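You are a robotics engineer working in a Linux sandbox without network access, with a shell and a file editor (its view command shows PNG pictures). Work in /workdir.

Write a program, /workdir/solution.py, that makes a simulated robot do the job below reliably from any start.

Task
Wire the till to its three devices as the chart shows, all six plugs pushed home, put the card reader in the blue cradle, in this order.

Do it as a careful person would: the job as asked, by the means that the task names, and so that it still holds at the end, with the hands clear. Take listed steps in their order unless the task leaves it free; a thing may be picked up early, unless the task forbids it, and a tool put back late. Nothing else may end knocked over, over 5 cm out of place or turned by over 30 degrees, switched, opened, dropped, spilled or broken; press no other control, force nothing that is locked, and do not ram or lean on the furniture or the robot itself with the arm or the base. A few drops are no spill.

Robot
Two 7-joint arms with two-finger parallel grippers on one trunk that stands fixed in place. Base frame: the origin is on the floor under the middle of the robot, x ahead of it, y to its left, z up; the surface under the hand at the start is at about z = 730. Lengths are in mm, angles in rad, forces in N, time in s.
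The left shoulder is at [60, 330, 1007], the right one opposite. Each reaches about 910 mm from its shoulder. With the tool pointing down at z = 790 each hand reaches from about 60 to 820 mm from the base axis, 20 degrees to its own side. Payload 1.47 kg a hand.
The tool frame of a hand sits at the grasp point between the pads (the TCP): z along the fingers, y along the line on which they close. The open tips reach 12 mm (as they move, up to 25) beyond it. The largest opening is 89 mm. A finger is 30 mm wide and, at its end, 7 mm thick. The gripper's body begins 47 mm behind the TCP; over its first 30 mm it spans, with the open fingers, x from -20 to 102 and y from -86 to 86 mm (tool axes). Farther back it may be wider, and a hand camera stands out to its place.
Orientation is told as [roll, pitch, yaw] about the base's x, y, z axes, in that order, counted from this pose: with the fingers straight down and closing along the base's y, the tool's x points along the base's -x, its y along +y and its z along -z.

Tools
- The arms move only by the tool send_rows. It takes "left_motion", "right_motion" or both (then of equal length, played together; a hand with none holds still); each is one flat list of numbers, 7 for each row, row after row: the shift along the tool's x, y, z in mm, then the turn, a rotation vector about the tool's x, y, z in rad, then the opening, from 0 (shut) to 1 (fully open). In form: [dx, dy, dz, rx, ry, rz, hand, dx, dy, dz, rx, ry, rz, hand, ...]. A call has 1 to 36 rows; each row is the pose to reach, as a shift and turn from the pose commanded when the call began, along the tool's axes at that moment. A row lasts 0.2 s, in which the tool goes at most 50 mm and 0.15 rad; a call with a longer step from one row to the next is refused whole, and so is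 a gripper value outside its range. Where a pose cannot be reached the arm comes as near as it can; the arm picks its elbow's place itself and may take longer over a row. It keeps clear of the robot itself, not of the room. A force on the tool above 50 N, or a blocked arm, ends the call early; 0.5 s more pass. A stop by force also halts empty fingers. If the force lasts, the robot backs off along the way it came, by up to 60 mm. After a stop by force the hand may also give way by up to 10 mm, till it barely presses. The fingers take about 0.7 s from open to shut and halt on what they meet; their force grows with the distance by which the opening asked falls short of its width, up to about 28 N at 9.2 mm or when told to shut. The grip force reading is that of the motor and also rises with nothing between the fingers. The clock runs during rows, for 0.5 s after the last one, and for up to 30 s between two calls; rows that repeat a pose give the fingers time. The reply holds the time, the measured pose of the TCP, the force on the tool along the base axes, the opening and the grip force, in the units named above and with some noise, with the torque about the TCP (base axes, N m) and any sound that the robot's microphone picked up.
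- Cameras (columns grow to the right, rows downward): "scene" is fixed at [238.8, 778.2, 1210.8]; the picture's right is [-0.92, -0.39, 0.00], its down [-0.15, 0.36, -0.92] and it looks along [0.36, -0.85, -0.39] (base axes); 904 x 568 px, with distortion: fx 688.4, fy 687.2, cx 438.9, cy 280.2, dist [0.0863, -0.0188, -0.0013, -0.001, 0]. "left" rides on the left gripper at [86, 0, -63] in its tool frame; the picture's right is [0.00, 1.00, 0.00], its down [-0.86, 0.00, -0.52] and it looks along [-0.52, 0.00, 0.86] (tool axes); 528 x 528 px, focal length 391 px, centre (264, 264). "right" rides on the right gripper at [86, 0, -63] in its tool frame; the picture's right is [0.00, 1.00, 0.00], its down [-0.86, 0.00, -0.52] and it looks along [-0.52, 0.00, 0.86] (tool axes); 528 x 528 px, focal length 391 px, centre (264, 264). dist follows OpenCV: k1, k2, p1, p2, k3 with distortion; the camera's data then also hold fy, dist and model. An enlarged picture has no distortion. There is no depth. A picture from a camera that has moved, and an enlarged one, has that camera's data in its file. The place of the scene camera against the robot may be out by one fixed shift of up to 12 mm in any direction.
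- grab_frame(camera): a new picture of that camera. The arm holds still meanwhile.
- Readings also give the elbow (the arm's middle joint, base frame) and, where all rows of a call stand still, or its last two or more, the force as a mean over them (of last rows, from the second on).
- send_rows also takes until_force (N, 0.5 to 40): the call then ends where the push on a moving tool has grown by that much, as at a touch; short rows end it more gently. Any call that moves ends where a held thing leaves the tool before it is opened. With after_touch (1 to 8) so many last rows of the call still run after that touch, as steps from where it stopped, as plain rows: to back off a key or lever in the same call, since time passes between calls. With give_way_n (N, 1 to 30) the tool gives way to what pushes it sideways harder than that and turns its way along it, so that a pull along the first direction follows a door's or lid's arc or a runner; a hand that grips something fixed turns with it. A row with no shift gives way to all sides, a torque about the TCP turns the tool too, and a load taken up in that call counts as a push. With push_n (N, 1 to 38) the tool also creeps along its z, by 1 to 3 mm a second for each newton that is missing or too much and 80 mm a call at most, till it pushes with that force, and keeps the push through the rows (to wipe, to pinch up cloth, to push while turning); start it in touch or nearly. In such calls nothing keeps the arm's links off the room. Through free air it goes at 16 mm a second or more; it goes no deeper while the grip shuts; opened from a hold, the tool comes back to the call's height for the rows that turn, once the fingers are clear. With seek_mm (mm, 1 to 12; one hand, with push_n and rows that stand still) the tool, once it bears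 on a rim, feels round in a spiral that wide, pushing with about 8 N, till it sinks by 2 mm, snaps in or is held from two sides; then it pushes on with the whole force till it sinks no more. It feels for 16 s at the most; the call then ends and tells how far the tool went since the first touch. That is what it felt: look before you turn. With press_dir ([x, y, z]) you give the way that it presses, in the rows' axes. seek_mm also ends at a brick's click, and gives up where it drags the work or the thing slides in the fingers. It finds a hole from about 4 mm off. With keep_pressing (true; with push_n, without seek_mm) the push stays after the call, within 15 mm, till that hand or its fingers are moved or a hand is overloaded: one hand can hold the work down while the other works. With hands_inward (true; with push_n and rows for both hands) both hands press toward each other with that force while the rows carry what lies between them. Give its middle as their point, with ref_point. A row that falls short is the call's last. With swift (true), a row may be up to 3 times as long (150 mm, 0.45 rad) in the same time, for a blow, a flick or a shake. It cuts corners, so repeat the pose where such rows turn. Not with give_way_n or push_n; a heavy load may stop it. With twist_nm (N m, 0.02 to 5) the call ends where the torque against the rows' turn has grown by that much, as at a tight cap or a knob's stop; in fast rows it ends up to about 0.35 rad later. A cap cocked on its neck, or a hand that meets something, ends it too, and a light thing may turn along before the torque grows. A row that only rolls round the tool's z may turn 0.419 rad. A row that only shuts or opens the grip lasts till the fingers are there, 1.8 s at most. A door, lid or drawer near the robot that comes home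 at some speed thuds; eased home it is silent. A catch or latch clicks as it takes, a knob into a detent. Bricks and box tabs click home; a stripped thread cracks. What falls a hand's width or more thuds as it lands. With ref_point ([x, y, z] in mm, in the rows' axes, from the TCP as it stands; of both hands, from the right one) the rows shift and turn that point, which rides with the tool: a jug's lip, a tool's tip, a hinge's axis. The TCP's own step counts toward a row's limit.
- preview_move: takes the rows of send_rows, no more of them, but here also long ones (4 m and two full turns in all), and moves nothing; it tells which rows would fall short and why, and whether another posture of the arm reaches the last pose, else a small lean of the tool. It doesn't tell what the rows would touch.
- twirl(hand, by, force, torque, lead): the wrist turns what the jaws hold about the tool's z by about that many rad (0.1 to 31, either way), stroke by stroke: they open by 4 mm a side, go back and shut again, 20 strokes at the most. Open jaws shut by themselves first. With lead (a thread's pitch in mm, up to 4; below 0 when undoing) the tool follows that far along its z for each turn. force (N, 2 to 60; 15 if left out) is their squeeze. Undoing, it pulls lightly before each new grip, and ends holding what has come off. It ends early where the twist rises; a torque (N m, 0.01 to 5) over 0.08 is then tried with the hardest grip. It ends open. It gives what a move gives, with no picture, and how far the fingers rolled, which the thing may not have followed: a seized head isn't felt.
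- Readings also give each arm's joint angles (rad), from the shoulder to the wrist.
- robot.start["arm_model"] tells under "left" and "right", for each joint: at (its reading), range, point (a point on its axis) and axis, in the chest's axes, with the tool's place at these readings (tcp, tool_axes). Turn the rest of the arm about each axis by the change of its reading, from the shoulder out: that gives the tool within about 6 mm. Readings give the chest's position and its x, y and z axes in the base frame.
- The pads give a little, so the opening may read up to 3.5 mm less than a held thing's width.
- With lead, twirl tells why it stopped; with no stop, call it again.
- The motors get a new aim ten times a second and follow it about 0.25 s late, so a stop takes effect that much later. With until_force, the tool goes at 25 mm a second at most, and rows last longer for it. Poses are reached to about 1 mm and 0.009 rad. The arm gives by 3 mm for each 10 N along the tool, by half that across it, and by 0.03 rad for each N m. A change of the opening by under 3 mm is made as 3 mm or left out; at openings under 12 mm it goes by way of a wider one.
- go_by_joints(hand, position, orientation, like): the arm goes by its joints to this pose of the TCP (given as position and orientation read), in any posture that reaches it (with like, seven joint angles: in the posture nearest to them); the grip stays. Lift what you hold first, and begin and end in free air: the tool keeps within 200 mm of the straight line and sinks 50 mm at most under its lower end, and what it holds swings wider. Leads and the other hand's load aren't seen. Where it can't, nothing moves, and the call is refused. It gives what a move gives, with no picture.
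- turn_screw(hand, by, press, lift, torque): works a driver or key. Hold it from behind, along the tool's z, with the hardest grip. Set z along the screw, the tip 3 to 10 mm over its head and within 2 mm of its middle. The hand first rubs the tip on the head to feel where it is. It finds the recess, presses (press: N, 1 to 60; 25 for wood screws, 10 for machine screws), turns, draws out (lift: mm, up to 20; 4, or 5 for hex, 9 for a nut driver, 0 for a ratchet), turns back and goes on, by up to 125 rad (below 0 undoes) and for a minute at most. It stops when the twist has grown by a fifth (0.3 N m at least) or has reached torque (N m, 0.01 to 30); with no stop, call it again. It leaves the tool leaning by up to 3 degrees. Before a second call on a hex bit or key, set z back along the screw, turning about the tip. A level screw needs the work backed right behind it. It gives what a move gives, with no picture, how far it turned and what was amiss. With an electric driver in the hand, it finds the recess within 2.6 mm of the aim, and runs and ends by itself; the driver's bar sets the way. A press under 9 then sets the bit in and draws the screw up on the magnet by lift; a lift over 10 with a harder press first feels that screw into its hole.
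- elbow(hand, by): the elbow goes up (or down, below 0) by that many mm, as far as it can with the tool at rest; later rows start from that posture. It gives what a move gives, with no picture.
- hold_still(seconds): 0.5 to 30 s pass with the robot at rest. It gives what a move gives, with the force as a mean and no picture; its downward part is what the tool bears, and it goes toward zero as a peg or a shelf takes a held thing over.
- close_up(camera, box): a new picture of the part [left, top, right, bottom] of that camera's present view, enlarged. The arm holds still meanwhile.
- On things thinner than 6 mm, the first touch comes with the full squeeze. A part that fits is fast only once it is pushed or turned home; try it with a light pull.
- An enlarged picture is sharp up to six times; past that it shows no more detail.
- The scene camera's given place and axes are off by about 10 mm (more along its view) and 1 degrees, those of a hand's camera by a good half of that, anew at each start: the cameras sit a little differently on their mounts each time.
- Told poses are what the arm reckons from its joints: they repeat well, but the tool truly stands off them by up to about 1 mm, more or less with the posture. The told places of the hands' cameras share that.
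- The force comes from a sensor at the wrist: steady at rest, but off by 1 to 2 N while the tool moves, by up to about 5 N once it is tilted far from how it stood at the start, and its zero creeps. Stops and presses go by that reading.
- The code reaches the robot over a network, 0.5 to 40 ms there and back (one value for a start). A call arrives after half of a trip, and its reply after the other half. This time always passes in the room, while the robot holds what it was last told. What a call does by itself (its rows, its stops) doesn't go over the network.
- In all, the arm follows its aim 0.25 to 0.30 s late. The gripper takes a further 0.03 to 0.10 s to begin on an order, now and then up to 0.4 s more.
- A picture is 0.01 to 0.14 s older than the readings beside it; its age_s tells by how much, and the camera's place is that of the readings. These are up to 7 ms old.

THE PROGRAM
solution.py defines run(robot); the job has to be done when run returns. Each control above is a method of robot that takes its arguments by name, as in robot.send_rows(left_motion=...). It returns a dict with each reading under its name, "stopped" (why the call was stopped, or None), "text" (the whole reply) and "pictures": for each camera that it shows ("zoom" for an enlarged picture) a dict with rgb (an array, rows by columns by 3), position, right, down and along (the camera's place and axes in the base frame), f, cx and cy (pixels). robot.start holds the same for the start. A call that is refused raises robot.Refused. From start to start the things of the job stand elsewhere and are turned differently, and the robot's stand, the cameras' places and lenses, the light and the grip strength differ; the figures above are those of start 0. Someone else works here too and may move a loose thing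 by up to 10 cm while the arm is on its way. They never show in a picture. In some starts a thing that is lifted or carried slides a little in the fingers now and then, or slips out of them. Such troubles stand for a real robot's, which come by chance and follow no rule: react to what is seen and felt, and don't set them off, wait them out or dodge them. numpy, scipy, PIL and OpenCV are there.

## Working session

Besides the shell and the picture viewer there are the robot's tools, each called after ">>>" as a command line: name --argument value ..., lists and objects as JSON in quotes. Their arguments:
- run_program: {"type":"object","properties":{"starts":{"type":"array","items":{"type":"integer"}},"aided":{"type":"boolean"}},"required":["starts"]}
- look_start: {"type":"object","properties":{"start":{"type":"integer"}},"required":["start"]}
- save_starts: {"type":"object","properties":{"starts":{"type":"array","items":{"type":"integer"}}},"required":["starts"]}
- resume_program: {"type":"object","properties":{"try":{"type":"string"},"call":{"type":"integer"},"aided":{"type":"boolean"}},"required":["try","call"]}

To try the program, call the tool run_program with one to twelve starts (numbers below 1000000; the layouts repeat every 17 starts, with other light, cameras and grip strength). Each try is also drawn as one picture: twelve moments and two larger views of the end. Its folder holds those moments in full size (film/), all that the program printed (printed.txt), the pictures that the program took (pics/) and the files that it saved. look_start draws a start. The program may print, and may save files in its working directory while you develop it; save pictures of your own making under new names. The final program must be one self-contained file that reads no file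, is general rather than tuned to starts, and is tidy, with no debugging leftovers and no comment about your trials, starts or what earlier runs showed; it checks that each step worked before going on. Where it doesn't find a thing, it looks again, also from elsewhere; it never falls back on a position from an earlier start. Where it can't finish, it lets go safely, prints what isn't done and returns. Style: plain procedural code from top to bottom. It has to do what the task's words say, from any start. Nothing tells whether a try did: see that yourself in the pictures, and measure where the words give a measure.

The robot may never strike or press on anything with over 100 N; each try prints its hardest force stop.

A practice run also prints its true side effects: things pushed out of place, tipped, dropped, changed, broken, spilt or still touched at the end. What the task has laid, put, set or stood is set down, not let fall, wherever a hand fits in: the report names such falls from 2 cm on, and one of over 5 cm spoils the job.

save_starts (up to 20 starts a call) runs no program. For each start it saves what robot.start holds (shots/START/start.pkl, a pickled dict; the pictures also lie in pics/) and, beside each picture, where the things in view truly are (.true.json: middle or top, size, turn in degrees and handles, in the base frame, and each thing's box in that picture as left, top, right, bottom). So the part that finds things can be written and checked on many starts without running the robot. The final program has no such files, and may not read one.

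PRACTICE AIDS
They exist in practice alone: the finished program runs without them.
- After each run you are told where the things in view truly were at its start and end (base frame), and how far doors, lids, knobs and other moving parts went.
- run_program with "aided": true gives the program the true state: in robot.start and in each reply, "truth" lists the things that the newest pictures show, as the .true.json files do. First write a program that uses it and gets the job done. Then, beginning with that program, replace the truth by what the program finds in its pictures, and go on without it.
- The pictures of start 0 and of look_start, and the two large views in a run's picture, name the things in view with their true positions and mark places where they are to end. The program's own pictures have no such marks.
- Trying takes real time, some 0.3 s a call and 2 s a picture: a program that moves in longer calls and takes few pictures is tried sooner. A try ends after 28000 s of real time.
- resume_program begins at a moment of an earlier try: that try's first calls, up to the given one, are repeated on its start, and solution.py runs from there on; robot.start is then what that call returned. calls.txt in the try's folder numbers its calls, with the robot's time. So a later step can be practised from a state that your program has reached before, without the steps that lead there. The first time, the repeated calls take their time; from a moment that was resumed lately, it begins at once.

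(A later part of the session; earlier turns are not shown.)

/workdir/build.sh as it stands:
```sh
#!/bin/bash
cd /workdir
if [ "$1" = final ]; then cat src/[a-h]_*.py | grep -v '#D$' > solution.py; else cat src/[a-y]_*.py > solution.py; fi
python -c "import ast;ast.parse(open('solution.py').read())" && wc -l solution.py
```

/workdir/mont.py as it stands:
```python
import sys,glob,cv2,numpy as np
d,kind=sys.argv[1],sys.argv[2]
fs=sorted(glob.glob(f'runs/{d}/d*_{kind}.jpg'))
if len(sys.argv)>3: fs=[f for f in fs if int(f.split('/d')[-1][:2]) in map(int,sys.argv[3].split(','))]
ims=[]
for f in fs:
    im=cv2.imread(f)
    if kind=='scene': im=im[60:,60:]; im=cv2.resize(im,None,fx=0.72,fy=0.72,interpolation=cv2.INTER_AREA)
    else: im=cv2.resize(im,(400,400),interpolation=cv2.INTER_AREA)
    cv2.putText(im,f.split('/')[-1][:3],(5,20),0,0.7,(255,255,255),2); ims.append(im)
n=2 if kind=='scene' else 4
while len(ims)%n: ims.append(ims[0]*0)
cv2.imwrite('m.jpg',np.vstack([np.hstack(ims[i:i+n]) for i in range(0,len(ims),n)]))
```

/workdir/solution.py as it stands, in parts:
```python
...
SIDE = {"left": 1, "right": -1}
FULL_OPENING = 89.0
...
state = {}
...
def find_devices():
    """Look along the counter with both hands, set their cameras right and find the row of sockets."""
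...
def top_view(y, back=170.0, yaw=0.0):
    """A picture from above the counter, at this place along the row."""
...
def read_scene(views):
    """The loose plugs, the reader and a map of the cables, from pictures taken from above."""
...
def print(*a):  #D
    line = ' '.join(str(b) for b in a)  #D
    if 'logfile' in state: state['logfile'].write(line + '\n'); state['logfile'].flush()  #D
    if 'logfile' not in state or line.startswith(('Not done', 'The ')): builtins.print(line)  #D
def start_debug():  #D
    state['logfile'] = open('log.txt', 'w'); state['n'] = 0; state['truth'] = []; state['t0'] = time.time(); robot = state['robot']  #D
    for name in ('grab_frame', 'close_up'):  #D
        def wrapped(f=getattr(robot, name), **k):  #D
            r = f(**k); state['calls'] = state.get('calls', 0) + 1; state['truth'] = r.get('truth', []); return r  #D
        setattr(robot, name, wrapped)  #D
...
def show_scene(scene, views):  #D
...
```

```bash
cd /workdir && grep -v '^   [0-9]' runs/007_start7/log.txt | grep -v '^reader\|  plan\|cam in\|saved\|reaim' | cut -c1-200 | head -120; python mont.py 007_start7 scene; grep -n '50 N\|above' runs/007_start0/log.txt | cut -c1-300
```

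```text
fix left [ 0.97 -1.13  5.22 -7.92 -3.12  5.84]
fix right [ 5.34  2.87 -1.27 -5.52 -6.09 -0.05]
till [709.     0.   753.75] 2.49
socket blue [708.4   75.59 753.97] [-0.6   0.59  0.22] 6 0.53
socket red [7.0788e+02 1.9000e-01 7.5414e+02] [-1.12  0.19  0.39] 6 0.53
socket yellow [707.49 -75.1  754.33] [-1.51 -0.1   0.58] 5 0.21
SCENE 3 [('b', -47, 242, 7, -1, 1.94, ''), ('b', -44, 423, 7, 0, 1.69, ''), ('r', -44, -139, 7, -2, 1.95, ''), ('r', -48, -319, 7, -1, 1.94, ''), ('y', -66, -44, 7, 16, 1.94, ''), ('y', -127, 168, 7, 
DO insert_plug blue ('blue', 'printer') left [-7.    1.2   0.17  0.  ] [664. 423. 737.]  call 50
  truth blue plug [ 3.3  0.8 -0.4] -0.0 [661.0, 421.0, 737.0] 90 1.0
  touch 1.6
  in hand [ 2.85  0.17 -4.71] [0.002 0.034 0.01 ] 0.85
socket blue [706.1  290.83 755.75] [-1.83  0.6   1.61] 1 0.45
  truth blue plug [-0.3  1.   2.9] 0.4 [651.0, 289.0, 754.0] 90 0
  before push [-3.54 -0.09  0.56]
  after push True [-1.47 -0.18  1.74]
  seated? ('blue', 'printer') [ 4.93 -0.26  1.95] [-0.    -0.106  0.005] 0.75
RESULT False
SCENE 3 [('b', -48, 236, 7, 36, 1.93, ''), ('b', -9, 292, 8, -179, 1.64, ''), ('r', -44, -139, 7, -2, 2.0, ''), ('r', -49, -319, 7, -1, 1.94, ''), ('y', -66, -44, 7, 16, 1.94, ''), ('y', -127, 167, 7,
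DO insert_plug blue ('blue', 'till') left [-7.    1.2   0.17  0.  ] [660. 236. 737.]  call 91
  truth blue plug [ 2.3  2.3 -0.2] 0.8 [656.0, 235.0, 737.0] 90 0.95
  touch 1.6
  in hand [ 2.46  0.54 -3.64] [-0.004  0.031  0.006] 0.9
socket blue [705.52  76.02 755.84] [-2.4   0.79  1.69] 1 0.21
  truth blue plug [-0.2  0.7  2.5] 1.2 [652.0, 75.0, 754.0] 90 0
  before push [-2.34 -0.03 -0.05]
  after push True [-0.52  0.04  0.91]
  seated? ('blue', 'till') [ 1.31 -0.34 -0.48] [0.018 0.042 0.002] 1.0
RESULT True
SCENE 3 [('b', -17, 290, 7, -156, 1.34, ''), ('r', -44, -139, 7, -2, 2.0, ''), ('r', -49, -319, 7, -1, 1.94, ''), ('y', -66, -44, 7, 16, 1.93, ''), ('y', -127, 168, 7, 16, 1.79, 'B')]
DO insert_plug red ('red', 'cradle') right [-7.    1.2   0.17  0.  ] [ 659. -319.  737.]  call 134
  truth red plug [ 3.6 -0.4 -2.1] 0.4 [656.0, -318.0, 737.0] 90 0.95
  touch 0.3
  in hand [-0.03  0.19 -0.45] [ 0.001 -0.035  0.   ] 1.0
socket red [ 708.67 -215.1   752.54] [ 0.75 -0.33 -1.6 ] 1 0.36
  truth red plug [ 3.9 -0.5 -1.9] -0.1 [650.0, -214.0, 755.0] 90 0
  before push [-3.06  0.41 -0.02]
  after push True [-1.01 -0.3   0.95]
  seated? ('red', 'cradle') [-1.93  0.2  -0.1 ] [-0.01   0.008  0.003] 1.0
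RESULT True
SCENE 3 [('b', -11, 292, 8, -179, 1.65, ''), ('r', -45, -133, 7, -32, 1.94, ''), ('y', -67, -44, 7, 16, 1.94, ''), ('y', -127, 168, 7, 16, 1.83, 'B')]
DO shift_plug yellow ('yellow', 'scanner') left [-7.    1.2   0.17  0.  ] [641. -43. 737.] [ 583. -160.  738.] call 175
  truth yellow plug [ 3.5  1.3 -1.5] 0.8 [641.0, -43.0, 737.0] 90 1.0
  touch 2.0
RESULT True
SCENE 9 [('b', -19, 295, 7, -155, 1.35, ''), ('r', -44, -134, 7, -32, 1.99, ''), ('y', -126, -161, 7, -8, 1.95, ''), ('y', -125, 165, 7, 42, 1.66, '')]
DO insert_plug red ('red', 'till') right [-7.    1.2   0.17  0.  ] [ 664. -133.  737.]  call 235
  truth red plug [ 3.2 -1.2 -1.8] 0.2 [660.0, -133.0, 737.0] 90 1.0
  touch 0.6
  in hand [ 0.65  0.39 -2.41] [ 0.005 -0.002 -0.007] 0.8
socket red [7.0650e+02 5.0000e-01 7.5408e+02] [-1.43  0.27 -0.07] 1 0.17
  truth red plug [ 2.3  0.6 -0.2] -0.6 [651.0, 0.0, 755.0] 90 0
  before push [-2.91  0.15  1.2 ]
  after push True [-0.11  0.05  0.75]
  seated? ('red', 'till') [ 0.6  -0.33 -1.02] [-0.021  0.011  0.01 ] 1.0
RESULT True
SCENE 3 [('b', -9, 292, 8, -179, 1.65, ''), ('y', -125, -158, 7, -21, 1.95, ''), ('y', -125, 165, 7, 41, 1.67, '')]
DO insert_plug yellow ('yellow', 'till') left [-7.    1.2   0.17  0.  ] [583. 166. 737.]  call 278
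  truth yellow plug [ 3.   2.8 -2. ] -0.3 [582.0, 166.0, 737.0] 90 0.9
  touch 2.9
RESULT False
SCENE 3 [('b', -13, 292, 8, -179, 1.6, ''), ('y', -125, -158, 7, -21, 1.95, ''), ('y', -119, 166, 7, 38, 1.78, '')]
DO insert_plug yellow ('yellow', 'till') right [-7.    1.2   0.17  0.  ] [589. 167. 737.]  call 310
  truth yellow plug [ 3.5  2.2 -2.8] 0.0 [587.0, 167.0, 737.0] 90 1.0
  touch 3.4
  in hand [-2.94  0.33  0.3 ] [-0.001  0.044 -0.008] 0.9
socket yellow [706.86 -74.72 753.69] [-1.06  0.05 -0.45] 1 0.18
  truth yellow plug [ 7.2 -0.2 -3.1] -1.3 [648.0, -74.0, 756.0] 90 0
  before push [-2.94  0.1   0.6 ]
  after push False [ 1.04  0.41 -1.56]
  after push 2 False [ 3.34  0.26 -2.95]
  seated? ('yellow', 'till') [-2.24  0.33 -0.88] [-0.002 -0.002 -0.008] 0.95
RESULT True
SCENE 3 [('b', -51, 0, 8, 127, 1.89, ''), ('y', -129, -156, 7, 36, 1.89, '')]
DO insert_plug yellow ('yellow', 'scanner') right [-7.    1.2   0.17  0.  ] [ 579. -155.  737.]  call 351
  truth yellow plug [ 2.8  1.8 -3.5] -0.6 [578.0, -154.0, 738.0] 90 0.95
  touch 3.3
  in hand [-1.53  0.27 -0.47] [ 0.004 -0.038  0.003] 1.0
socket yellow [ 707.45 -344.95  753.73] [-0.47 -0.18 -0.41] 1 0.27
  truth yellow plug [ 4.6  0.  -2.1] -0.9 [649.0, -344.0, 756.0] 90 0
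  before push [-2.63 -0.16  0.65]
  after push False [-3.26 -0.3   0.06]
  after push 2 True [ 3.   -0.19 -2.66]
  seated? ('yellow', 'scanner') [-0.58 -0.16 -0.63] [-0.003  0.015  0.   ] 1.0
RESULT True
SCENE 3 [('b', -54, -1, 8, 130, 1.89, '')]
SCENE 3 [('b', -54, -2, 8, 129, 1.89, '')]
Not done: the blue plug is not in the printer.
Not done: the card reader is not in its cradle.
493:   701 r send [639.6, -294.7, 777.9] [0.0, 0.043, 0.002] F[-3.7, -0.3, -1.1] w18.7 j3,7 0.243,-2.962 {'push_n': 34.0} stopped in row 5 (right hand): the force on the tool passed its limit at 50 N (the readings are from after the ['heard: snap']
```

View /workdir/m.jpg

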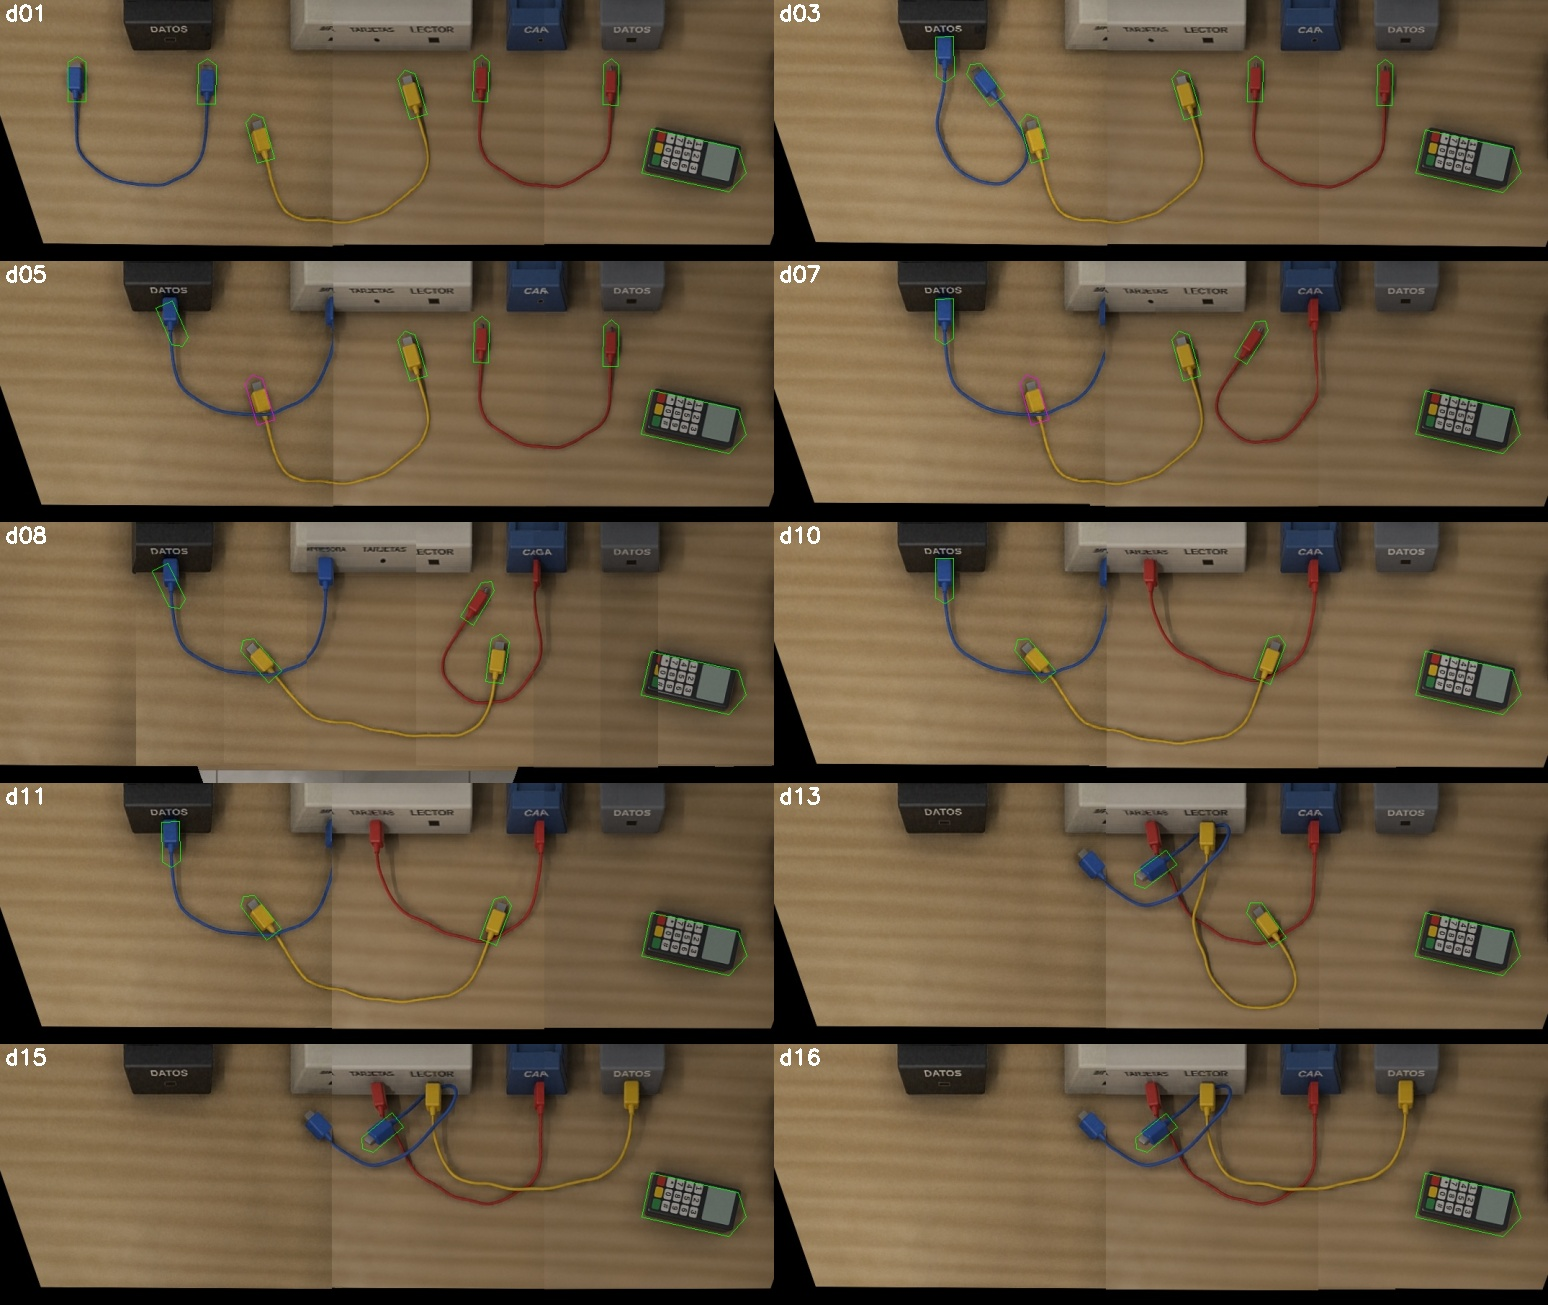

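```bash
cd /workdir && awk '/^DO/{n++} n==6||n==7' runs/007_start7/log.txt | cut -c1-230 | grep -v 'go_b\|w88' | head -60; python mont.py 007_start7 hand; ls runs/007_start7/pics | wc -l; ls runs/007_start7/pics | grep -v json | tr '\n' ' '; du -sh runs/007*
```

```text
DO insert_plug yellow ('yellow', 'till') left [-7.    1.2   0.17  0.  ] [583. 166. 737.]  call 278
  truth yellow plug [ 3.   2.8 -2. ] -0.3 [582.0, 166.0, 737.0] 90 0.9
  reaim [0.5 2.  0. ] 0.014
   413 l send [567.0, 152.6, 821.9] [-0.002, -0.176, 0.724] F[0.2, 0.2, 0.1] w37.4 j3,7 0.195,-1.77   
   414 l send [571.3, 157.2, 793.1] [0.003, -0.164, 0.724] F[-0.3, 0.4, -0.1] w37.4 j3,7 0.183,-1.766   
   416 l send [575.1, 158.7, 765.3] [0.0, -0.177, 0.735] F[0.1, 0.2, 0.0] w37.4 j3,7 0.154,-1.716 {'until_force': 4.0}  
   417 l send [574.7, 160.7, 763.3] [-0.004, -0.169, 0.726] F[0.0, 0.2, 0.4] w37.4 j3,7 0.159,-1.735 {'until_force': 4.0}  
   418 l send [575.5, 160.3, 759.1] [-0.004, -0.169, 0.726] F[0.3, 0.1, 1.2] w37.4 j3,7 0.155,-1.73 {'until_force': 3.0} stopped in row 6 (left hand): the force on the tool changed by as much as was asked; the commanded pose now l
  touch 2.9
   419 l send [575.1, 160.2, 761.4] [-0.004, -0.169, 0.726] F[0.0, 0.2, 0.0] w37.4 j3,7 0.157,-1.731   
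   420 l send [574.9, 160.3, 761.0] [-0.004, -0.169, 0.726] F[0.3, 0.1, 0.2] w19.2 j3,7 0.157,-1.731   
   422 l send [575.0, 159.9, 787.1] [-0.004, -0.169, 0.726] F[0.2, 0.1, -0.2] w20.0 j3,7 0.182,-1.758 {'until_force': 8.0} stopped in row 2 (left hand): the force on the tool changed by as much as was asked; the commanded pose now
   424 l send [574.9, 160.3, 763.4] [-0.004, -0.169, 0.726] F[0.2, 0.2, 0.2] w20.0 j3,7 0.164,-1.731 {'until_force': 4.0}  
   425 l send [574.9, 160.3, 762.9] [-0.004, -0.169, 0.726] F[0.2, 0.2, 0.5] w20.0 j3,7 0.164,-1.731 {'until_force': 3.0} stopped in row 3 (left hand): the force on the tool changed by as much as was asked; the commanded pose now 
   426 l send [574.9, 160.2, 762.9] [-0.004, -0.169, 0.726] F[0.0, 0.2, 0.3] w36.6 j3,7 0.164,-1.731   
   427 l send [572.5, 158.1, 782.1] [-0.004, -0.169, 0.726] F[0.1, 0.0, -0.3] w36.6 j3,7 0.182,-1.744 {'until_force': 8.0}  
   428 l send [566.6, 153.2, 832.1] [-0.005, -0.169, 0.726] F[0.3, 0.0, 0.2] w36.6 j3,7 0.222,-1.784   
RESULT False
reader [ 553.8 -428.6  744. ] -1.79 0.85 0.56
SCENE 3 [('b', -13, 292, 8, -179, 1.6, ''), ('y', -125, -158, 7, -21, 1.95, ''), ('y', -119, 166, 7, 38, 1.78, '')]
  saved d11_scene real 657
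  plan insert_plug yellow scanner right [-7.    1.2   0.17  0.  ] 4.38
  plan shift_plug yellow scanner right [-7.    1.2   0.17  0.  ] 2.78
  plan insert_plug yellow till right [-7.    1.2   0.17  0.  ] 2.23
  plan pull_plug yellow till left [0.  0.5 0.  0. ] 2.58
DO insert_plug yellow ('yellow', 'till') right [-7.    1.2   0.17  0.  ] [589. 167. 737.]  call 310
  truth yellow plug [ 3.5  2.2 -2.8] 0.0 [587.0, 167.0, 737.0] 90 1.0
  reaim [0.3 1.6 0. ] 0.001
   457 r send [572.0, 154.9, 821.9] [0.003, -0.166, 0.663] F[-0.2, 0.4, -0.3] w37.4 j3,7 0.621,-2.744   
   458 r send [575.5, 157.1, 791.9] [0.002, -0.171, 0.663] F[-0.1, 0.5, -0.2] w37.4 j3,7 0.599,-2.735   
   460 r send [579.6, 161.1, 765.7] [0.0, -0.173, 0.665] F[-0.5, 0.3, -0.2] w37.4 j3,7 0.578,-2.735 {'until_force': 4.0}  
   461 r send [579.8, 160.9, 763.1] [0.0, -0.173, 0.663] F[-0.2, 0.3, 0.0] w37.4 j3,7 0.576,-2.733 {'until_force': 4.0}  
   463 r send [579.8, 161.2, 759.6] [-0.003, -0.166, 0.666] F[-0.4, -0.5, 1.7] w37.4 j3,7 0.572,-2.737 {'until_force': 3.0} stopped in row 5 (right hand): the force on the tool changed by as much as was asked; the commanded pose n
  touch 3.4
   463 r send [579.6, 161.4, 760.1] [-0.003, -0.166, 0.666] F[-0.3, 0.2, 0.1] w37.4 j3,7 0.572,-2.737   
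   465 r send [579.8, 161.5, 761.3] [-0.003, -0.166, 0.666] F[-0.3, 0.2, 0.0] w19.2 j3,7 0.572,-2.737   
   467 r send [580.5, 161.1, 805.0] [-0.003, -0.166, 0.666] F[-0.4, 0.3, -0.8] w19.2 j3,7 0.599,-2.754 {'until_force': 8.0}  
   477 r send [619.7, -73.9, 804.3] [0.002, -0.166, -0.002] F[0.1, 2.8, -0.9] w19.2 j3,7 0.485,-2.34 {'until_force': 8.0}  ['heard: pop, pop']
   479 r send [639.2, -74.5, 779.6] [-0.007, -0.162, 0.007] F[-0.4, 1.5, -0.2] w19.2 j3,7 0.454,-2.353 {'until_force': 8.0}  
  in hand [-2.94  0.33  0.3 ] [-0.001  0.044 -0.008] 0.9
socket yellow [706.86 -74.72 753.69] [-1.06  0.05 -0.45] 1 0.18
  cam in tool [ 85.93   0.52 -63.19] [-2.6  0.4 -0.3]
  truth yellow plug [ 7.2 -0.2 -3.1] -1.3 [648.0, -74.0, 756.0] 90 0
  saved d12_hand real 738
   481 r send [647.1, -74.8, 780.0] [0.002, -0.211, 0.011] F[-1.2, 2.0, -0.3] w19.2 j3,7 0.435,-2.328 {'until_force': 8.0}  
   482 r send [655.3, -74.8, 779.7] [0.002, -0.211, 0.012] F[-1.8, 2.4, -0.2] w19.2 j3,7 0.435,-2.344 {'until_force': 8.0}  
   483 r send [660.0, -74.9, 780.4] [-0.007, -0.216, 0.009] F[-2.1, 2.9, 0.0] w19.2 j3,7 0.428,-2.339 {'until_force': 8.0}  
  before push [-2.94  0.1   0.6 ]
   490 r send [680.3, -74.3, 780.0] [-0.002, -0.093, -0.023] F[-1.8, 1.7, 0.2] w18.9 j3,7 0.464,-2.445 {'push_n': 24.0, 'seek_mm': 3.0} stopped in row 5 (right hand): it sank and bears again, or is held from two sides; the command
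  after push False [ 1.04  0.41 -1.56]
   492 r send [683.5, -74.2, 779.0] [-0.012, -0.061, -0.021] F[-28.0, -6.4, 9.8] w18.9 j3,7 0.464,-2.471 {'push_n': 34.0}  
  after push 2 False [ 3.34  0.26 -2.95]
   493 r send [683.5, -74.3, 779.1] [-0.01, -0.061, -0.019] F[0.0, 0.6, -0.1] w34.8 j3,7 0.464,-2.471   
   494 r send [688.4, -73.4, 781.6] [-0.008, -0.073, -0.016] F[-0.9, -0.1, 0.0] w34.8 j3,7 0.464,-2.477 {'until_force': 8.0} stopped in row 3 (right hand): the force on the tool changed by as much as was asked; the commanded pose 
   495 r send [685.4, -73.5, 831.2] [-0.007, -0.075, -0.016] F[-0.2, 0.2, -0.5] w34.8 j3,7 0.49,-2.489   
  seated? ('yellow', 'till') [-2.24  0.33 -0.88] [-0.002 -0.002 -0.008] 0.95
RESULT True
reader [ 553.8 -428.4  744.2] -1.79 0.85 0.56
SCENE 3 [('b', -51, 0, 8, 127, 1.89, ''), ('y', -129, -156, 7, 36, 1.89, '')]
  saved d13_scene real 831
134
000_left.png 000_right.png 000_scene.png 007_left.png 012_left.png 017_left.png 022_left.png 029_right.png 034_right.png 038_right.png 043_right.png 048_right.png 053_right.png 060_left.png 065_left.png 081_zoom.png 092_zoom.png 098_left.png 105_right.png 110_right.png 118_left.png 133_zoom.png 143_zoom.png 148_left.png 155_right.png 159_right.png 164_right.png 179_zoom.png 189_zoom.png 194_right.png 199_right.png 205_left.png 209_left.png 231_left.png 238_right.png 242_right.png 247_right.png 251_right.png 255_right.png 259_right.png 266_left.png 270_left.png 277_right.png 291_zoom.png 300_zoom.png 306_right.png 310_right.png 316_left.png 320_left.png 339_left.png 346_right.png 350_right.png 354_right.png 367_zoom.png 378_zoom.png 383_right.png 387_right.png 393_left.png 400_right.png 413_zoom.png 423_zoom.png 428_right.png 433_right.png 439_left.png 443_left.png 449_right.png 453_right.png 82M	runs/007_start0
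65M	runs/007_start7
```

View /workdir/m.jpg

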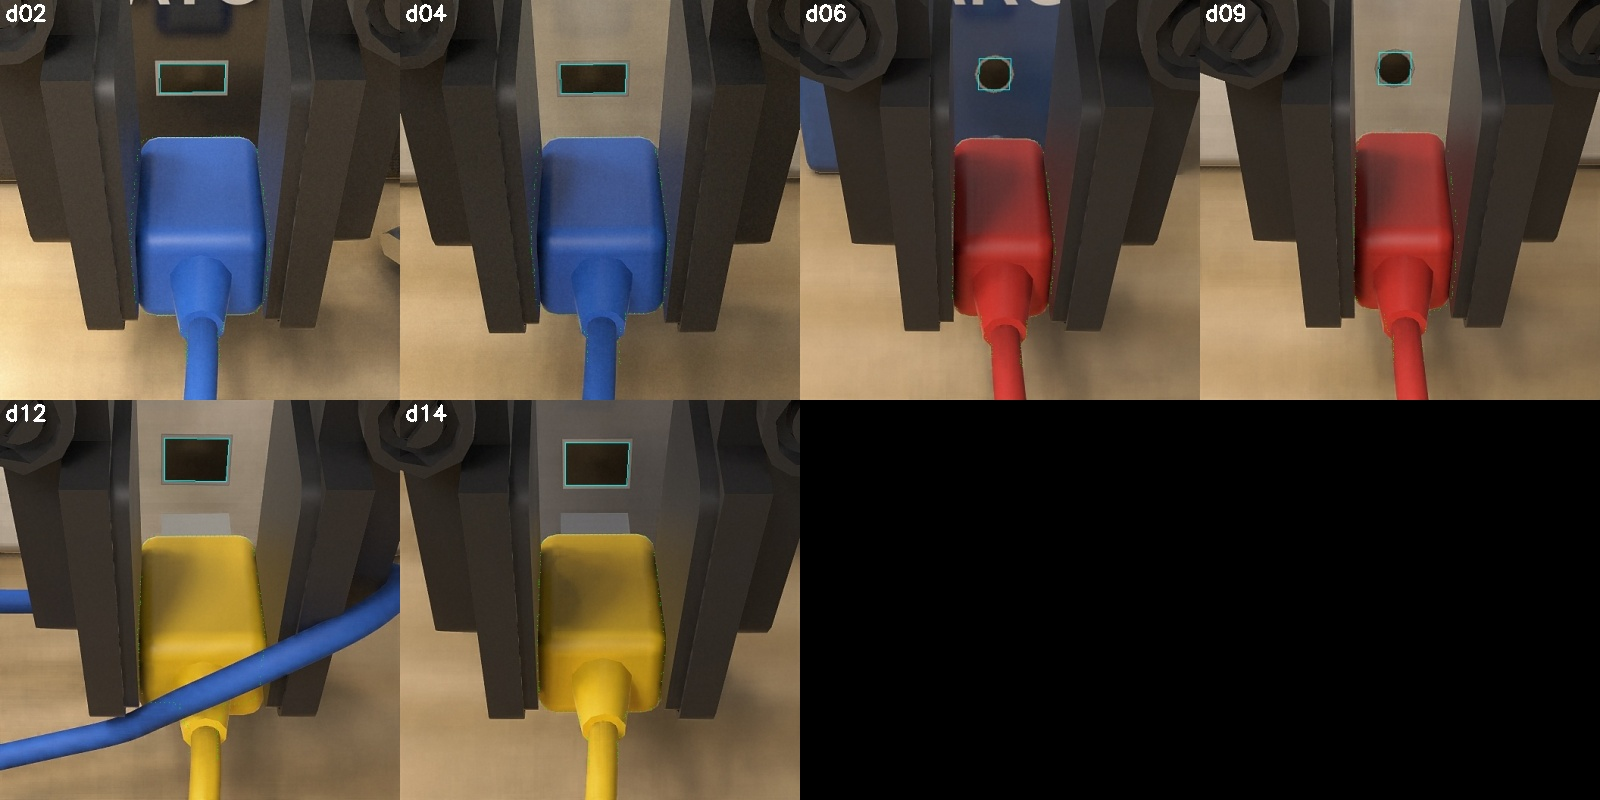

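```bash
cd /workdir && df -h . | tail -1 && ./build.sh && cat >> solution.py <<'E'

def run(robot):
    state.clear()
    state.update(robot=robot, reply=robot.start, opening=dict.fromkeys(SIDE, FULL_OPENING), table=730.0, busy="left",
                 camera_fix={}, lens={}, wood={}, seated=set(), setbacks=[], reader_moves=0, load=None)
    start_debug()
    import os
    print('cpus', os.cpu_count(), os.getcwd(), os.uname().nodename)
    if find_devices():
        print('cpu', time.process_time())
        views = [top_view(*p) for p in ((-400.,), (-230.,), (-110.,), (110.,), (300.,))]
        show_scene(read_scene(views), views)
    print('cpu', time.process_time())
E
hostname
```

```text
/dev/vda        252G  2.0G   80G   3% /
1486 solution.pybash: hostname: command not found
```

>>> run_program --starts '[1,2,3,4,5,6,8,9,10,11,12,13]' --aided true

```text
start 1: the program ran to its end; ended at 65 s after 58 calls; force stops 0; side effects: none; picture: runs/008_start1/film.png
truly, at the start (base frame, mm): blue lead middle [409.0, 279.0, 733.0]; blue plug middle [538.0, 309.0, 737.0], turned -120.0 degrees; blue plug middle [448.0, 153.0, 737.0], turned -120.0 degrees; yellow lead middle [546.0, 57.0, 733.0]; yellow plug middle [676.0, 131.0, 737.0], turned -108.0 degrees; yellow plug middle [609.0, -79.0, 737.0], turned -108.0 degrees; red lead middle [509.0, -243.0, 733.0]; red plug middle [618.0, -168.0, 737.0], turned -98.0 degrees; red plug middle [592.0, -346.0, 737.0], turned -98.0 degrees; card reader middle [585.0, -506.0, 744.0], turned 123.0 degrees; blue cradle top [743.0, -265.0, 760.0], turned -90.0 degrees
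truly, at the end (base frame, mm): blue lead middle [409.0, 279.0, 733.0]; blue plug middle [538.0, 309.0, 737.0], turned -120.0 degrees; blue plug middle [448.0, 153.0, 737.0], turned -120.0 degrees; yellow lead middle [546.0, 57.0, 733.0]; yellow plug middle [676.0, 131.0, 737.0], turned -108.0 degrees; yellow plug middle [609.0, -79.0, 737.0], turned -108.0 degrees; red lead middle [509.0, -243.0, 733.0]; red plug middle [618.0, -168.0, 737.0], turned -98.0 degrees; red plug middle [592.0, -346.0, 737.0], turned -98.0 degrees; card reader middle [585.0, -506.0, 744.0], turned 123.0 degrees; blue cradle top [743.0, -265.0, 760.0], turned -90.0 degrees; party balloon pack middle [547.0, -640.0, 787.0], turned -88.0 degrees; party whistle pack middle [547.0, -720.0, 787.0], turned -87.0 degrees; party whistle pack middle [613.0, -640.0, 787.0], turned -88.0 degrees

start 2: the program ran to its end; ended at 69 s after 58 calls; force stops 0; side effects: none; picture: runs/008_start2/film.png
truly, at the start (base frame, mm): blue lead middle [573.0, 341.0, 733.0]; blue plug middle [680.0, 419.0, 737.0], turned -97.0 degrees; blue plug middle [658.0, 240.0, 737.0], turned -97.0 degrees; yellow lead middle [449.0, -22.0, 733.0]; yellow plug middle [506.0, 116.0, 737.0], turned -70.0 degrees; yellow plug middle [583.0, -90.0, 737.0], turned -68.0 degrees; red lead middle [483.0, -87.0, 734.0]; red plug middle [569.0, 11.0, 737.0], turned -85.0 degrees; red plug middle [590.0, -167.0, 737.0], turned -85.0 degrees; card reader middle [579.0, -381.0, 744.0], turned -175.0 degrees; blue cradle top [743.0, -165.0, 760.0], turned -90.0 degrees; tomato price ticket middle [479.0, 675.0, 757.0], turned -90.0 degrees; breadcrumb price ticket middle [479.0, 750.0, 757.0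], turned -90.0 degrees; ticket holder middle [480.0, 750.0, 738.0], turned -90.0 degrees; shelf divider middle [645.0, 726.0, 762.0], turned -90.0 degrees
truly, at the end (base frame, mm): blue lead middle [573.0, 341.0, 733.0]; blue plug middle [680.0, 419.0, 737.0], turned -97.0 degrees; blue plug middle [658.0, 240.0, 737.0], turned -97.0 degrees; yellow lead middle [449.0, -22.0, 733.0]; yellow plug middle [506.0, 116.0, 737.0], turned -70.0 degrees; red lead middle [483.0, -87.0, 734.0]; red plug middle [590.0, -167.0, 737.0], turned -85.0 degrees; card reader middle [579.0, -381.0, 744.0], turned -175.0 degrees; blue cradle top [743.0, -165.0, 760.0], turned -90.0 degrees; party balloon pack middle [547.0, -540.0, 787.0], turned -88.0 degrees; party whistle pack middle [547.0, -620.0, 787.0], turned -87.0 degrees; birthday candle pack middle [547.0, -700.0, 787.0], turned -94.0 degrees; party whistle pack middle [613.0, -540.0, 787.0], turned -88.0 degrees; birthday candle pack middle [613.0, -620.0, 787.0], turned -87.0 degrees; card tray middle [580.0, -620.0, 741.0], turned -90.0 degrees; tomato price ticket middle [479.0, 675.0, 757.0], turned -90.0 degrees

start 3: the program ran to its end; ended at 66 s after 58 calls; force stops 0; side effects: none; picture: runs/008_start3/film.png
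truly, at the start (base frame, mm): blue lead middle [576.0, 265.0, 733.0]; blue plug middle [654.0, 372.0, 737.0], turned -79.0 degrees; blue plug middle [688.0, 195.0, 737.0], turned -79.0 degrees; yellow lead middle [536.0, -3.0, 733.0]; yellow plug middle [615.0, 124.0, 737.0], turned -79.0 degrees; yellow plug middle [656.0, -92.0, 737.0], turned -79.0 degrees; red lead middle [614.0, -173.0, 733.0]; red plug middle [754.0, -144.0, 737.0], turned -125.0 degrees; red plug middle [650.0, -291.0, 737.0], turned -125.0 degrees; card reader middle [654.0, -432.0, 744.0], turned 90.0 degrees; blue cradle top [793.0, -215.0, 760.0], turned -90.0 degrees; party balloon pack middle [597.0, -590.0, 787.0], turned -88.0 degrees; party whistle pack middle [663.0, -590.0, 787.0], turned -88.0 degrees
truly, at the end (base frame, mm): blue lead middle [576.0, 265.0, 733.0]; blue plug middle [654.0, 372.0, 737.0], turned -79.0 degrees; blue plug middle [688.0, 195.0, 737.0], turned -79.0 degrees; yellow lead middle [536.0, -3.0, 733.0]; yellow plug middle [615.0, 124.0, 737.0], turned -79.0 degrees; yellow plug middle [656.0, -92.0, 737.0], turned -79.0 degrees; red lead middle [614.0, -173.0, 733.0]; red plug middle [754.0, -144.0, 737.0], turned -125.0 degrees; red plug middle [650.0, -291.0, 737.0], turned -125.0 degrees; card reader middle [654.0, -432.0, 744.0], turned 90.0 degrees; blue cradle top [793.0, -215.0, 760.0], turned -90.0 degrees; party balloon pack middle [597.0, -590.0, 787.0], turned -88.0 degrees; party whistle pack middle [597.0, -670.0, 787.0], turned -87.0 degrees

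start 4: the program ran to its end; ended at 65 s after 58 calls; force stops 0; side effects: none; picture: runs/008_start4/film.png
truly, at the start (base frame, mm): blue lead middle [467.0, 110.0, 734.0]; blue plug middle [499.0, 239.0, 737.0], turned -56.0 degrees; blue plug middle [597.0, 88.0, 737.0], turned -57.0 degrees; yellow lead middle [518.0, 62.0, 733.0]; yellow plug middle [622.0, 170.0, 737.0], turned -91.0 degrees; yellow plug middle [619.0, -50.0, 737.0], turned -92.0 degrees; red lead middle [535.0, -360.0, 733.0]; red plug middle [604.0, -247.0, 737.0], turned -74.0 degrees; red plug middle [653.0, -420.0, 737.0], turned -74.0 degrees; card reader middle [563.0, -409.0, 747.0], turned 165.0 degrees; blue cradle top [743.0, -215.0, 760.0], turned -90.0 degrees
truly, at the end (base frame, mm): blue lead middle [467.0, 110.0, 734.0]; blue plug middle [499.0, 239.0, 737.0], turned -56.0 degrees; blue plug middle [597.0, 88.0, 737.0], turned -57.0 degrees; yellow lead middle [518.0, 62.0, 733.0]; yellow plug middle [622.0, 170.0, 737.0], turned -91.0 degrees; red lead middle [535.0, -360.0, 733.0]; card reader middle [563.0, -409.0, 747.0], turned 165.0 degrees; party balloon pack middle [547.0, -590.0, 787.0], turned -88.0 degrees; party whistle pack middle [547.0, -670.0, 787.0], turned -87.0 degrees; party whistle pack middle [613.0, -590.0, 787.0], turned -88.0 degrees; birthday candle pack middle [547.0, -750.0, 787.0], turned -94.0 degrees; birthday candle pack middle [613.0, -670.0, 787.0], turned -87.0 degrees; card tray middle [580.0, -670.0, 741.0], turned -90.0 degrees

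start 5: the program ran to its end; ended at 67 s after 58 calls; force stops 0; side effects: none; picture: runs/008_start5/film.png
truly, at the start (base frame, mm): blue lead middle [488.0, 331.0, 733.0]; blue plug middle [538.0, 454.0, 737.0], turned -65.0 degrees; blue plug middle [613.0, 290.0, 737.0], turned -65.0 degrees; yellow lead middle [466.0, -38.0, 734.0]; yellow plug middle [584.0, 55.0, 737.0], turned -99.0 degrees; yellow plug middle [550.0, -162.0, 738.0], turned -99.0 degrees; red lead middle [508.0, -152.0, 733.0]; red plug middle [624.0, -88.0, 737.0], turned -104.0 degrees; red plug middle [580.0, -263.0, 737.0], turned -104.0 degrees; card reader middle [530.0, -371.0, 744.0], turned -179.0 degrees; blue cradle top [743.0, -165.0, 760.0], turned -90.0 degrees
truly, at the end (base frame, mm): blue lead middle [488.0, 331.0, 733.0]; blue plug middle [538.0, 454.0, 737.0], turned -65.0 degrees; blue plug middle [613.0, 290.0, 737.0], turned -65.0 degrees; yellow lead middle [466.0, -38.0, 734.0]; yellow plug middle [584.0, 55.0, 737.0], turned -99.0 degrees; red plug middle [624.0, -88.0, 737.0], turned -104.0 degrees; card reader middle [530.0, -371.0, 744.0], turned -179.0 degrees; party balloon pack middle [547.0, -540.0, 787.0], turned -88.0 degrees; party whistle pack middle [547.0, -620.0, 787.0], turned -87.0 degrees; birthday candle pack middle [547.0, -700.0, 787.0], turned -94.0 degrees; party whistle pack middle [613.0, -540.0, 787.0], turned -88.0 degrees; birthday candle pack middle [613.0, -620.0, 787.0], turned -87.0 degrees; card tray middle [580.0, -620.0, 741.0], turned -90.0 degrees; party balloon pack middle [613.0, -700.0, 787.0], turned -94.0 degrees

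start 6: the program ran to its end; ended at 70 s after 58 calls; force stops 0; side effects: none; picture: runs/008_start6/film.png
truly, at the start (base frame, mm): blue lead middle [452.0, 562.0, 733.0]; blue plug middle [580.0, 595.0, 737.0], turned -118.0 degrees; blue plug middle [494.0, 437.0, 737.0], turned -118.0 degrees; yellow lead middle [386.0, 138.0, 730.0]; yellow plug middle [440.0, 278.0, 737.0], turned -69.0 degrees; yellow plug middle [520.0, 73.0, 737.0], turned -69.0 degrees; red lead middle [528.0, -6.0, 734.0]; red plug middle [633.0, 87.0, 737.0], turned -94.0 degrees; red plug middle [621.0, -93.0, 737.0], turned -94.0 degrees; card reader middle [594.0, -213.0, 744.0], turned 76.0 degrees; blue cradle top [743.0, 35.0, 760.0], turned -90.0 degrees; party balloon pack middle [547.0, -340.0, 787.0], turned -88.0 degrees; party whistle pack middle [613.0, -340.0, 787.0], turned -88.0 degrees; birthday candle pack middle [613.0, -420.0, 787.0], turned -87.0 degrees
truly, at the end (base frame, mm): blue lead middle [452.0, 562.0, 733.0]; blue plug middle [580.0, 595.0, 737.0], turned -118.0 degrees; blue plug middle [494.0, 437.0, 737.0], turned -118.0 degrees; yellow lead middle [386.0, 138.0, 730.0]; yellow plug middle [440.0, 278.0, 737.0], turned -69.0 degrees; red lead middle [528.0, -6.0, 734.0]; red plug middle [621.0, -93.0, 737.0], turned -94.0 degrees; card reader middle [594.0, -213.0, 744.0], turned 76.0 degrees; birthday candle pack middle [547.0, -500.0, 787.0], turned -94.0 degrees; party whistle pack middle [547.0, -420.0, 787.0], turned -87.0 degrees; party balloon pack middle [547.0, -340.0, 787.0], turned -88.0 degrees; party balloon pack middle [613.0, -500.0, 787.0], turned -94.0 degrees; birthday candle pack middle [613.0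, -420.0, 787.0], turned -87.0 degrees; card tray middle [580.0, -420.0, 741.0], turned -90.0 degrees; party whistle pack middle [613.0, -340.0, 787.0], turned -88.0 degrees

start 8: the program ran to its end; ended at 68 s after 58 calls; force stops 0; side effects: none; picture: runs/008_start8/film.png
truly, at the start (base frame, mm): blue lead middle [438.0, 355.0, 733.0]; blue plug middle [532.0, 448.0, 737.0], turned -88.0 degrees; blue plug middle [537.0, 268.0, 737.0], turned -88.0 degrees; yellow lead middle [445.0, 15.0, 733.0]; yellow plug middle [567.0, 104.0, 737.0], turned -101.0 degrees; yellow plug middle [524.0, -112.0, 737.0], turned -101.0 degrees; red lead middle [444.0, -118.0, 734.0]; red plug middle [502.0, -1.0, 737.0], turned -71.0 degrees; red plug middle [567.0, -170.0, 737.0], turned -69.0 degrees; card reader middle [545.0, -368.0, 744.0], turned 55.0 degrees; blue cradle top [743.0, -165.0, 760.0], turned -90.0 degrees
truly, at the end (base frame, mm): blue lead middle [438.0, 355.0, 733.0]; blue plug middle [532.0, 448.0, 737.0], turned -88.0 degrees; blue plug middle [537.0, 268.0, 737.0], turned -88.0 degrees; yellow lead middle [445.0, 15.0, 733.0]; yellow plug middle [567.0, 104.0, 737.0], turned -101.0 degrees; red lead middle [444.0, -118.0, 734.0]; red plug middle [567.0, -170.0, 737.0], turned -69.0 degrees; card reader middle [545.0, -368.0, 744.0], turned 55.0 degrees; party balloon pack middle [547.0, -540.0, 787.0], turned -88.0 degrees; party whistle pack middle [547.0, -620.0, 787.0], turned -87.0 degrees; birthday candle pack middle [547.0, -700.0, 787.0], turned -94.0 degrees; party whistle pack middle [613.0, -540.0, 787.0], turned -88.0 degrees; birthday candle pack middle [613.0, -620.0, 787.0], turned -87.0 degrees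; card tray middle [580.0, -620.0, 741.0], turned -90.0 degrees; party balloon pack middle [613.0, -700.0, 787.0], turned -94.0 degrees

start 9: the program ran to its end; ended at 66 s after 58 calls; force stops 0; side effects: none; picture: runs/008_start9/film.png
truly, at the start (base frame, mm): blue lead middle [535.0, 360.0, 733.0]; blue plug middle [589.0, 481.0, 737.0], turned -67.0 degrees; blue plug middle [660.0, 316.0, 737.0], turned -67.0 degrees; yellow lead middle [439.0, 51.0, 733.0]; yellow plug middle [537.0, 165.0, 737.0], turned -87.0 degrees; yellow plug middle [545.0, -55.0, 737.0], turned -87.0 degrees; red lead middle [407.0, -46.0, 734.0]; red plug middle [505.0, 37.0, 737.0], turned -97.0 degrees; red plug middle [502.0, -145.0, 737.0], turned -94.0 degrees; card reader middle [482.0, -304.0, 744.0], turned 94.0 degrees; blue cradle top [743.0, -65.0, 760.0], turned -90.0 degrees
truly, at the end (base frame, mm): blue lead middle [535.0, 360.0, 733.0]; blue plug middle [589.0, 481.0, 737.0], turned -67.0 degrees; blue plug middle [660.0, 316.0, 737.0], turned -67.0 degrees; yellow plug middle [537.0, 165.0, 737.0], turned -87.0 degrees; card reader middle [482.0, -304.0, 744.0], turned 94.0 degrees; party whistle pack middle [547.0, -520.0, 787.0], turned -87.0 degrees; birthday candle pack middle [547.0, -600.0, 787.0], turned -94.0 degrees; party balloon pack middle [547.0, -440.0, 787.0], turned -88.0 degrees; birthday candle pack middle [613.0, -520.0, 787.0], turned -87.0 degrees; card tray middle [580.0, -520.0, 741.0], turned -90.0 degrees; party balloon pack middle [613.0, -600.0, 787.0], turned -94.0 degrees

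start 10: the program ran to its end; ended at 67 s after 58 calls; force stops 0; side effects: none; picture: runs/008_start10/film.png
truly, at the start (base frame, mm): blue lead middle [443.0, 329.0, 733.0]; blue plug middle [526.0, 433.0, 737.0], turned -81.0 degrees; blue plug middle [553.0, 255.0, 737.0], turned -81.0 degrees; yellow lead middle [433.0, 34.0, 733.0]; yellow plug middle [489.0, 173.0, 737.0], turned -69.0 degrees; yellow plug middle [567.0, -33.0, 737.0], turned -69.0 degrees; red lead middle [552.0, -213.0, 733.0]; red plug middle [580.0, -88.0, 737.0], turned -53.0 degrees; red plug middle [689.0, -231.0, 737.0], turned -53.0 degrees; card reader middle [599.0, -381.0, 744.0], turned 144.0 degrees; blue cradle top [743.0, -165.0, 760.0], turned -90.0 degrees
truly, at the end (base frame, mm): blue lead middle [443.0, 329.0, 733.0]; blue plug middle [526.0, 433.0, 737.0], turned -81.0 degrees; blue plug middle [553.0, 255.0, 737.0], turned -81.0 degrees; yellow lead middle [433.0, 34.0, 733.0]; yellow plug middle [489.0, 173.0, 737.0], turned -69.0 degrees; yellow plug middle [567.0, -33.0, 737.0], turned -69.0 degrees; red lead middle [552.0, -213.0, 733.0]; red plug middle [580.0, -88.0, 737.0], turned -53.0 degrees; red plug middle [689.0, -231.0, 737.0], turned -53.0 degrees; card reader middle [599.0, -381.0, 744.0], turned 144.0 degrees; blue cradle top [743.0, -165.0, 760.0], turned -90.0 degrees; party balloon pack middle [547.0, -540.0, 787.0], turned -88.0 degrees; party whistle pack middle [547.0, -620.0, 787.0], turned -87.0 degrees; birthday candle pack middle [547.0, -700.0, 787.0], turned -94.0 degrees; party whistle pack middle [613.0, -540.0, 787.0], turned -88.0 degrees; birthday candle pack middle [613.0, -620.0, 787.0], turned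 -87.0 degrees

start 11: the program ran to its end; ended at 71 s after 58 calls; force stops 0; side effects: none; picture: runs/008_start11/film.png
truly, at the start (base frame, mm): blue lead middle [653.0, 305.0, 733.0]; blue plug middle [755.0, 388.0, 737.0], turned -94.0 degrees; blue plug middle [744.0, 209.0, 737.0], turned -94.0 degrees; yellow lead middle [508.0, 29.0, 733.0]; yellow plug middle [635.0, 108.0, 737.0], turned -105.0 degrees; yellow plug middle [577.0, -104.0, 737.0], turned -105.0 degrees; red lead middle [570.0, -352.0, 733.0]; red plug middle [650.0, -247.0, 737.0], turned -80.0 degrees; red plug middle [680.0, -424.0, 737.0], turned -80.0 degrees; card reader middle [571.0, -388.0, 747.0], turned -96.0 degrees; blue cradle top [793.0, -215.0, 760.0], turned -90.0 degrees; tomato price ticket middle [529.0, 625.0, 757.0], turned -90.0 degrees; breadcrumb price ticket middle [529.0, 700.0, 757.0], turned -90.0 degrees; ticket holder middle [530.0, 700.0, 738.0], turned -90.0 degrees
truly, at the end (base frame, mm): blue lead middle [653.0, 305.0, 733.0]; blue plug middle [755.0, 388.0, 737.0], turned -94.0 degrees; blue plug middle [744.0, 209.0, 737.0], turned -94.0 degrees; yellow lead middle [508.0, 29.0, 733.0]; yellow plug middle [635.0, 108.0, 737.0], turned -105.0 degrees; yellow plug middle [577.0, -104.0, 737.0], turned -105.0 degrees; red lead middle [570.0, -352.0, 733.0]; red plug middle [650.0, -247.0, 737.0], turned -80.0 degrees; red plug middle [680.0, -424.0, 737.0], turned -80.0 degrees; card reader middle [571.0, -388.0, 747.0], turned -96.0 degrees; blue cradle top [793.0, -215.0, 760.0], turned -90.0 degrees; party balloon pack middle [597.0, -590.0, 787.0], turned -88.0 degrees; party whistle pack middle [597.0,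 -670.0, 787.0], turned -87.0 degrees

start 12: the program ran to its end; ended at 67 s after 58 calls; force stops 0; side effects: none; picture: runs/008_start12/film.png
truly, at the start (base frame, mm): blue lead middle [538.0, 393.0, 733.0]; blue plug middle [641.0, 476.0, 737.0], turned -94.0 degrees; blue plug middle [627.0, 296.0, 737.0], turned -94.0 degrees; yellow lead middle [414.0, 37.0, 733.0]; yellow plug middle [537.0, 123.0, 737.0], turned -102.0 degrees; yellow plug middle [490.0, -92.0, 737.0], turned -102.0 degrees; red lead middle [495.0, -154.0, 733.0]; red plug middle [586.0, -63.0, 737.0], turned -86.0 degrees; red plug middle [598.0, -242.0, 737.0], turned -86.0 degrees; card reader middle [502.0, -353.0, 744.0], turned 61.0 degrees; blue cradle top [743.0, -115.0, 760.0], turned -90.0 degrees
truly, at the end (base frame, mm): blue lead middle [538.0, 393.0, 733.0]; blue plug middle [641.0, 476.0, 737.0], turned -94.0 degrees; blue plug middle [627.0, 296.0, 737.0], turned -94.0 degrees; yellow lead middle [414.0, 37.0, 733.0]; yellow plug middle [537.0, 123.0, 737.0], turned -102.0 degrees; yellow plug middle [490.0, -92.0, 737.0], turned -102.0 degrees; red lead middle [495.0, -154.0, 733.0]; red plug middle [598.0, -242.0, 737.0], turned -86.0 degrees; card reader middle [502.0, -353.0, 744.0], turned 61.0 degrees; party balloon pack middle [547.0, -490.0, 787.0], turned -88.0 degrees; party whistle pack middle [547.0, -570.0, 787.0], turned -87.0 degrees; birthday candle pack middle [547.0, -650.0, 787.0], turned -94.0 degrees; party whistle pack middle [613.0, -490.0, 787.0], turned -88.0 degrees; birthday candle pack middle [613.0, -570.0, 787.0], turned -87.0 degrees; card tray middle [580.0, -570.0, 741.0], turned -90.0 degrees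; party balloon pack middle [613.0, -650.0, 787.0], turned -94.0 degrees

start 13: the program ran to its end; ended at 65 s after 58 calls; force stops 0; side effects: none; picture: runs/008_start13/film.png
truly, at the start (base frame, mm): blue lead middle [500.0, 355.0, 733.0]; blue plug middle [622.0, 408.0, 737.0], turned -109.0 degrees; blue plug middle [562.0, 238.0, 737.0], turned -109.0 degrees; yellow lead middle [611.0, 60.0, 733.0]; yellow plug middle [646.0, 202.0, 737.0], turned -62.0 degrees; yellow plug middle [749.0, 8.0, 737.0], turned -62.0 degrees; red lead middle [521.0, -92.0, 733.0]; red plug middle [577.0, 28.0, 737.0], turned -68.0 degrees; red plug middle [645.0, -139.0, 737.0], turned -68.0 degrees; card reader middle [610.0, -276.0, 744.0], turned 50.0 degrees; blue cradle top [793.0, -65.0, 760.0], turned -90.0 degrees; party balloon pack middle [597.0, -440.0, 787.0], turned -88.0 degrees
truly, at the end (base frame, mm): blue lead middle [500.0, 355.0, 733.0]; blue plug middle [622.0, 408.0, 737.0], turned -109.0 degrees; blue plug middle [562.0, 238.0, 737.0], turned -109.0 degrees; yellow lead middle [611.0, 60.0, 733.0]; yellow plug middle [646.0, 202.0, 737.0], turned -62.0 degrees; yellow plug middle [749.0, 8.0, 737.0], turned -62.0 degrees; red lead middle [521.0, -92.0, 733.0]; red plug middle [577.0, 28.0, 737.0], turned -68.0 degrees; red plug middle [645.0, -139.0, 737.0], turned -68.0 degrees; blue cradle top [793.0, -65.0, 760.0], turned -90.0 degrees; party whistle pack middle [597.0, -520.0, 787.0], turned -87.0 degrees; birthday candle pack middle [597.0, -600.0, 787.0], turned -94.0 degrees; party balloon pack middle [597.0, -440.0, 787.0], turned -88.0 degrees; birthday candle pack middle [663.0, -520.0, 787.0],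 turned -87.0 degrees
```

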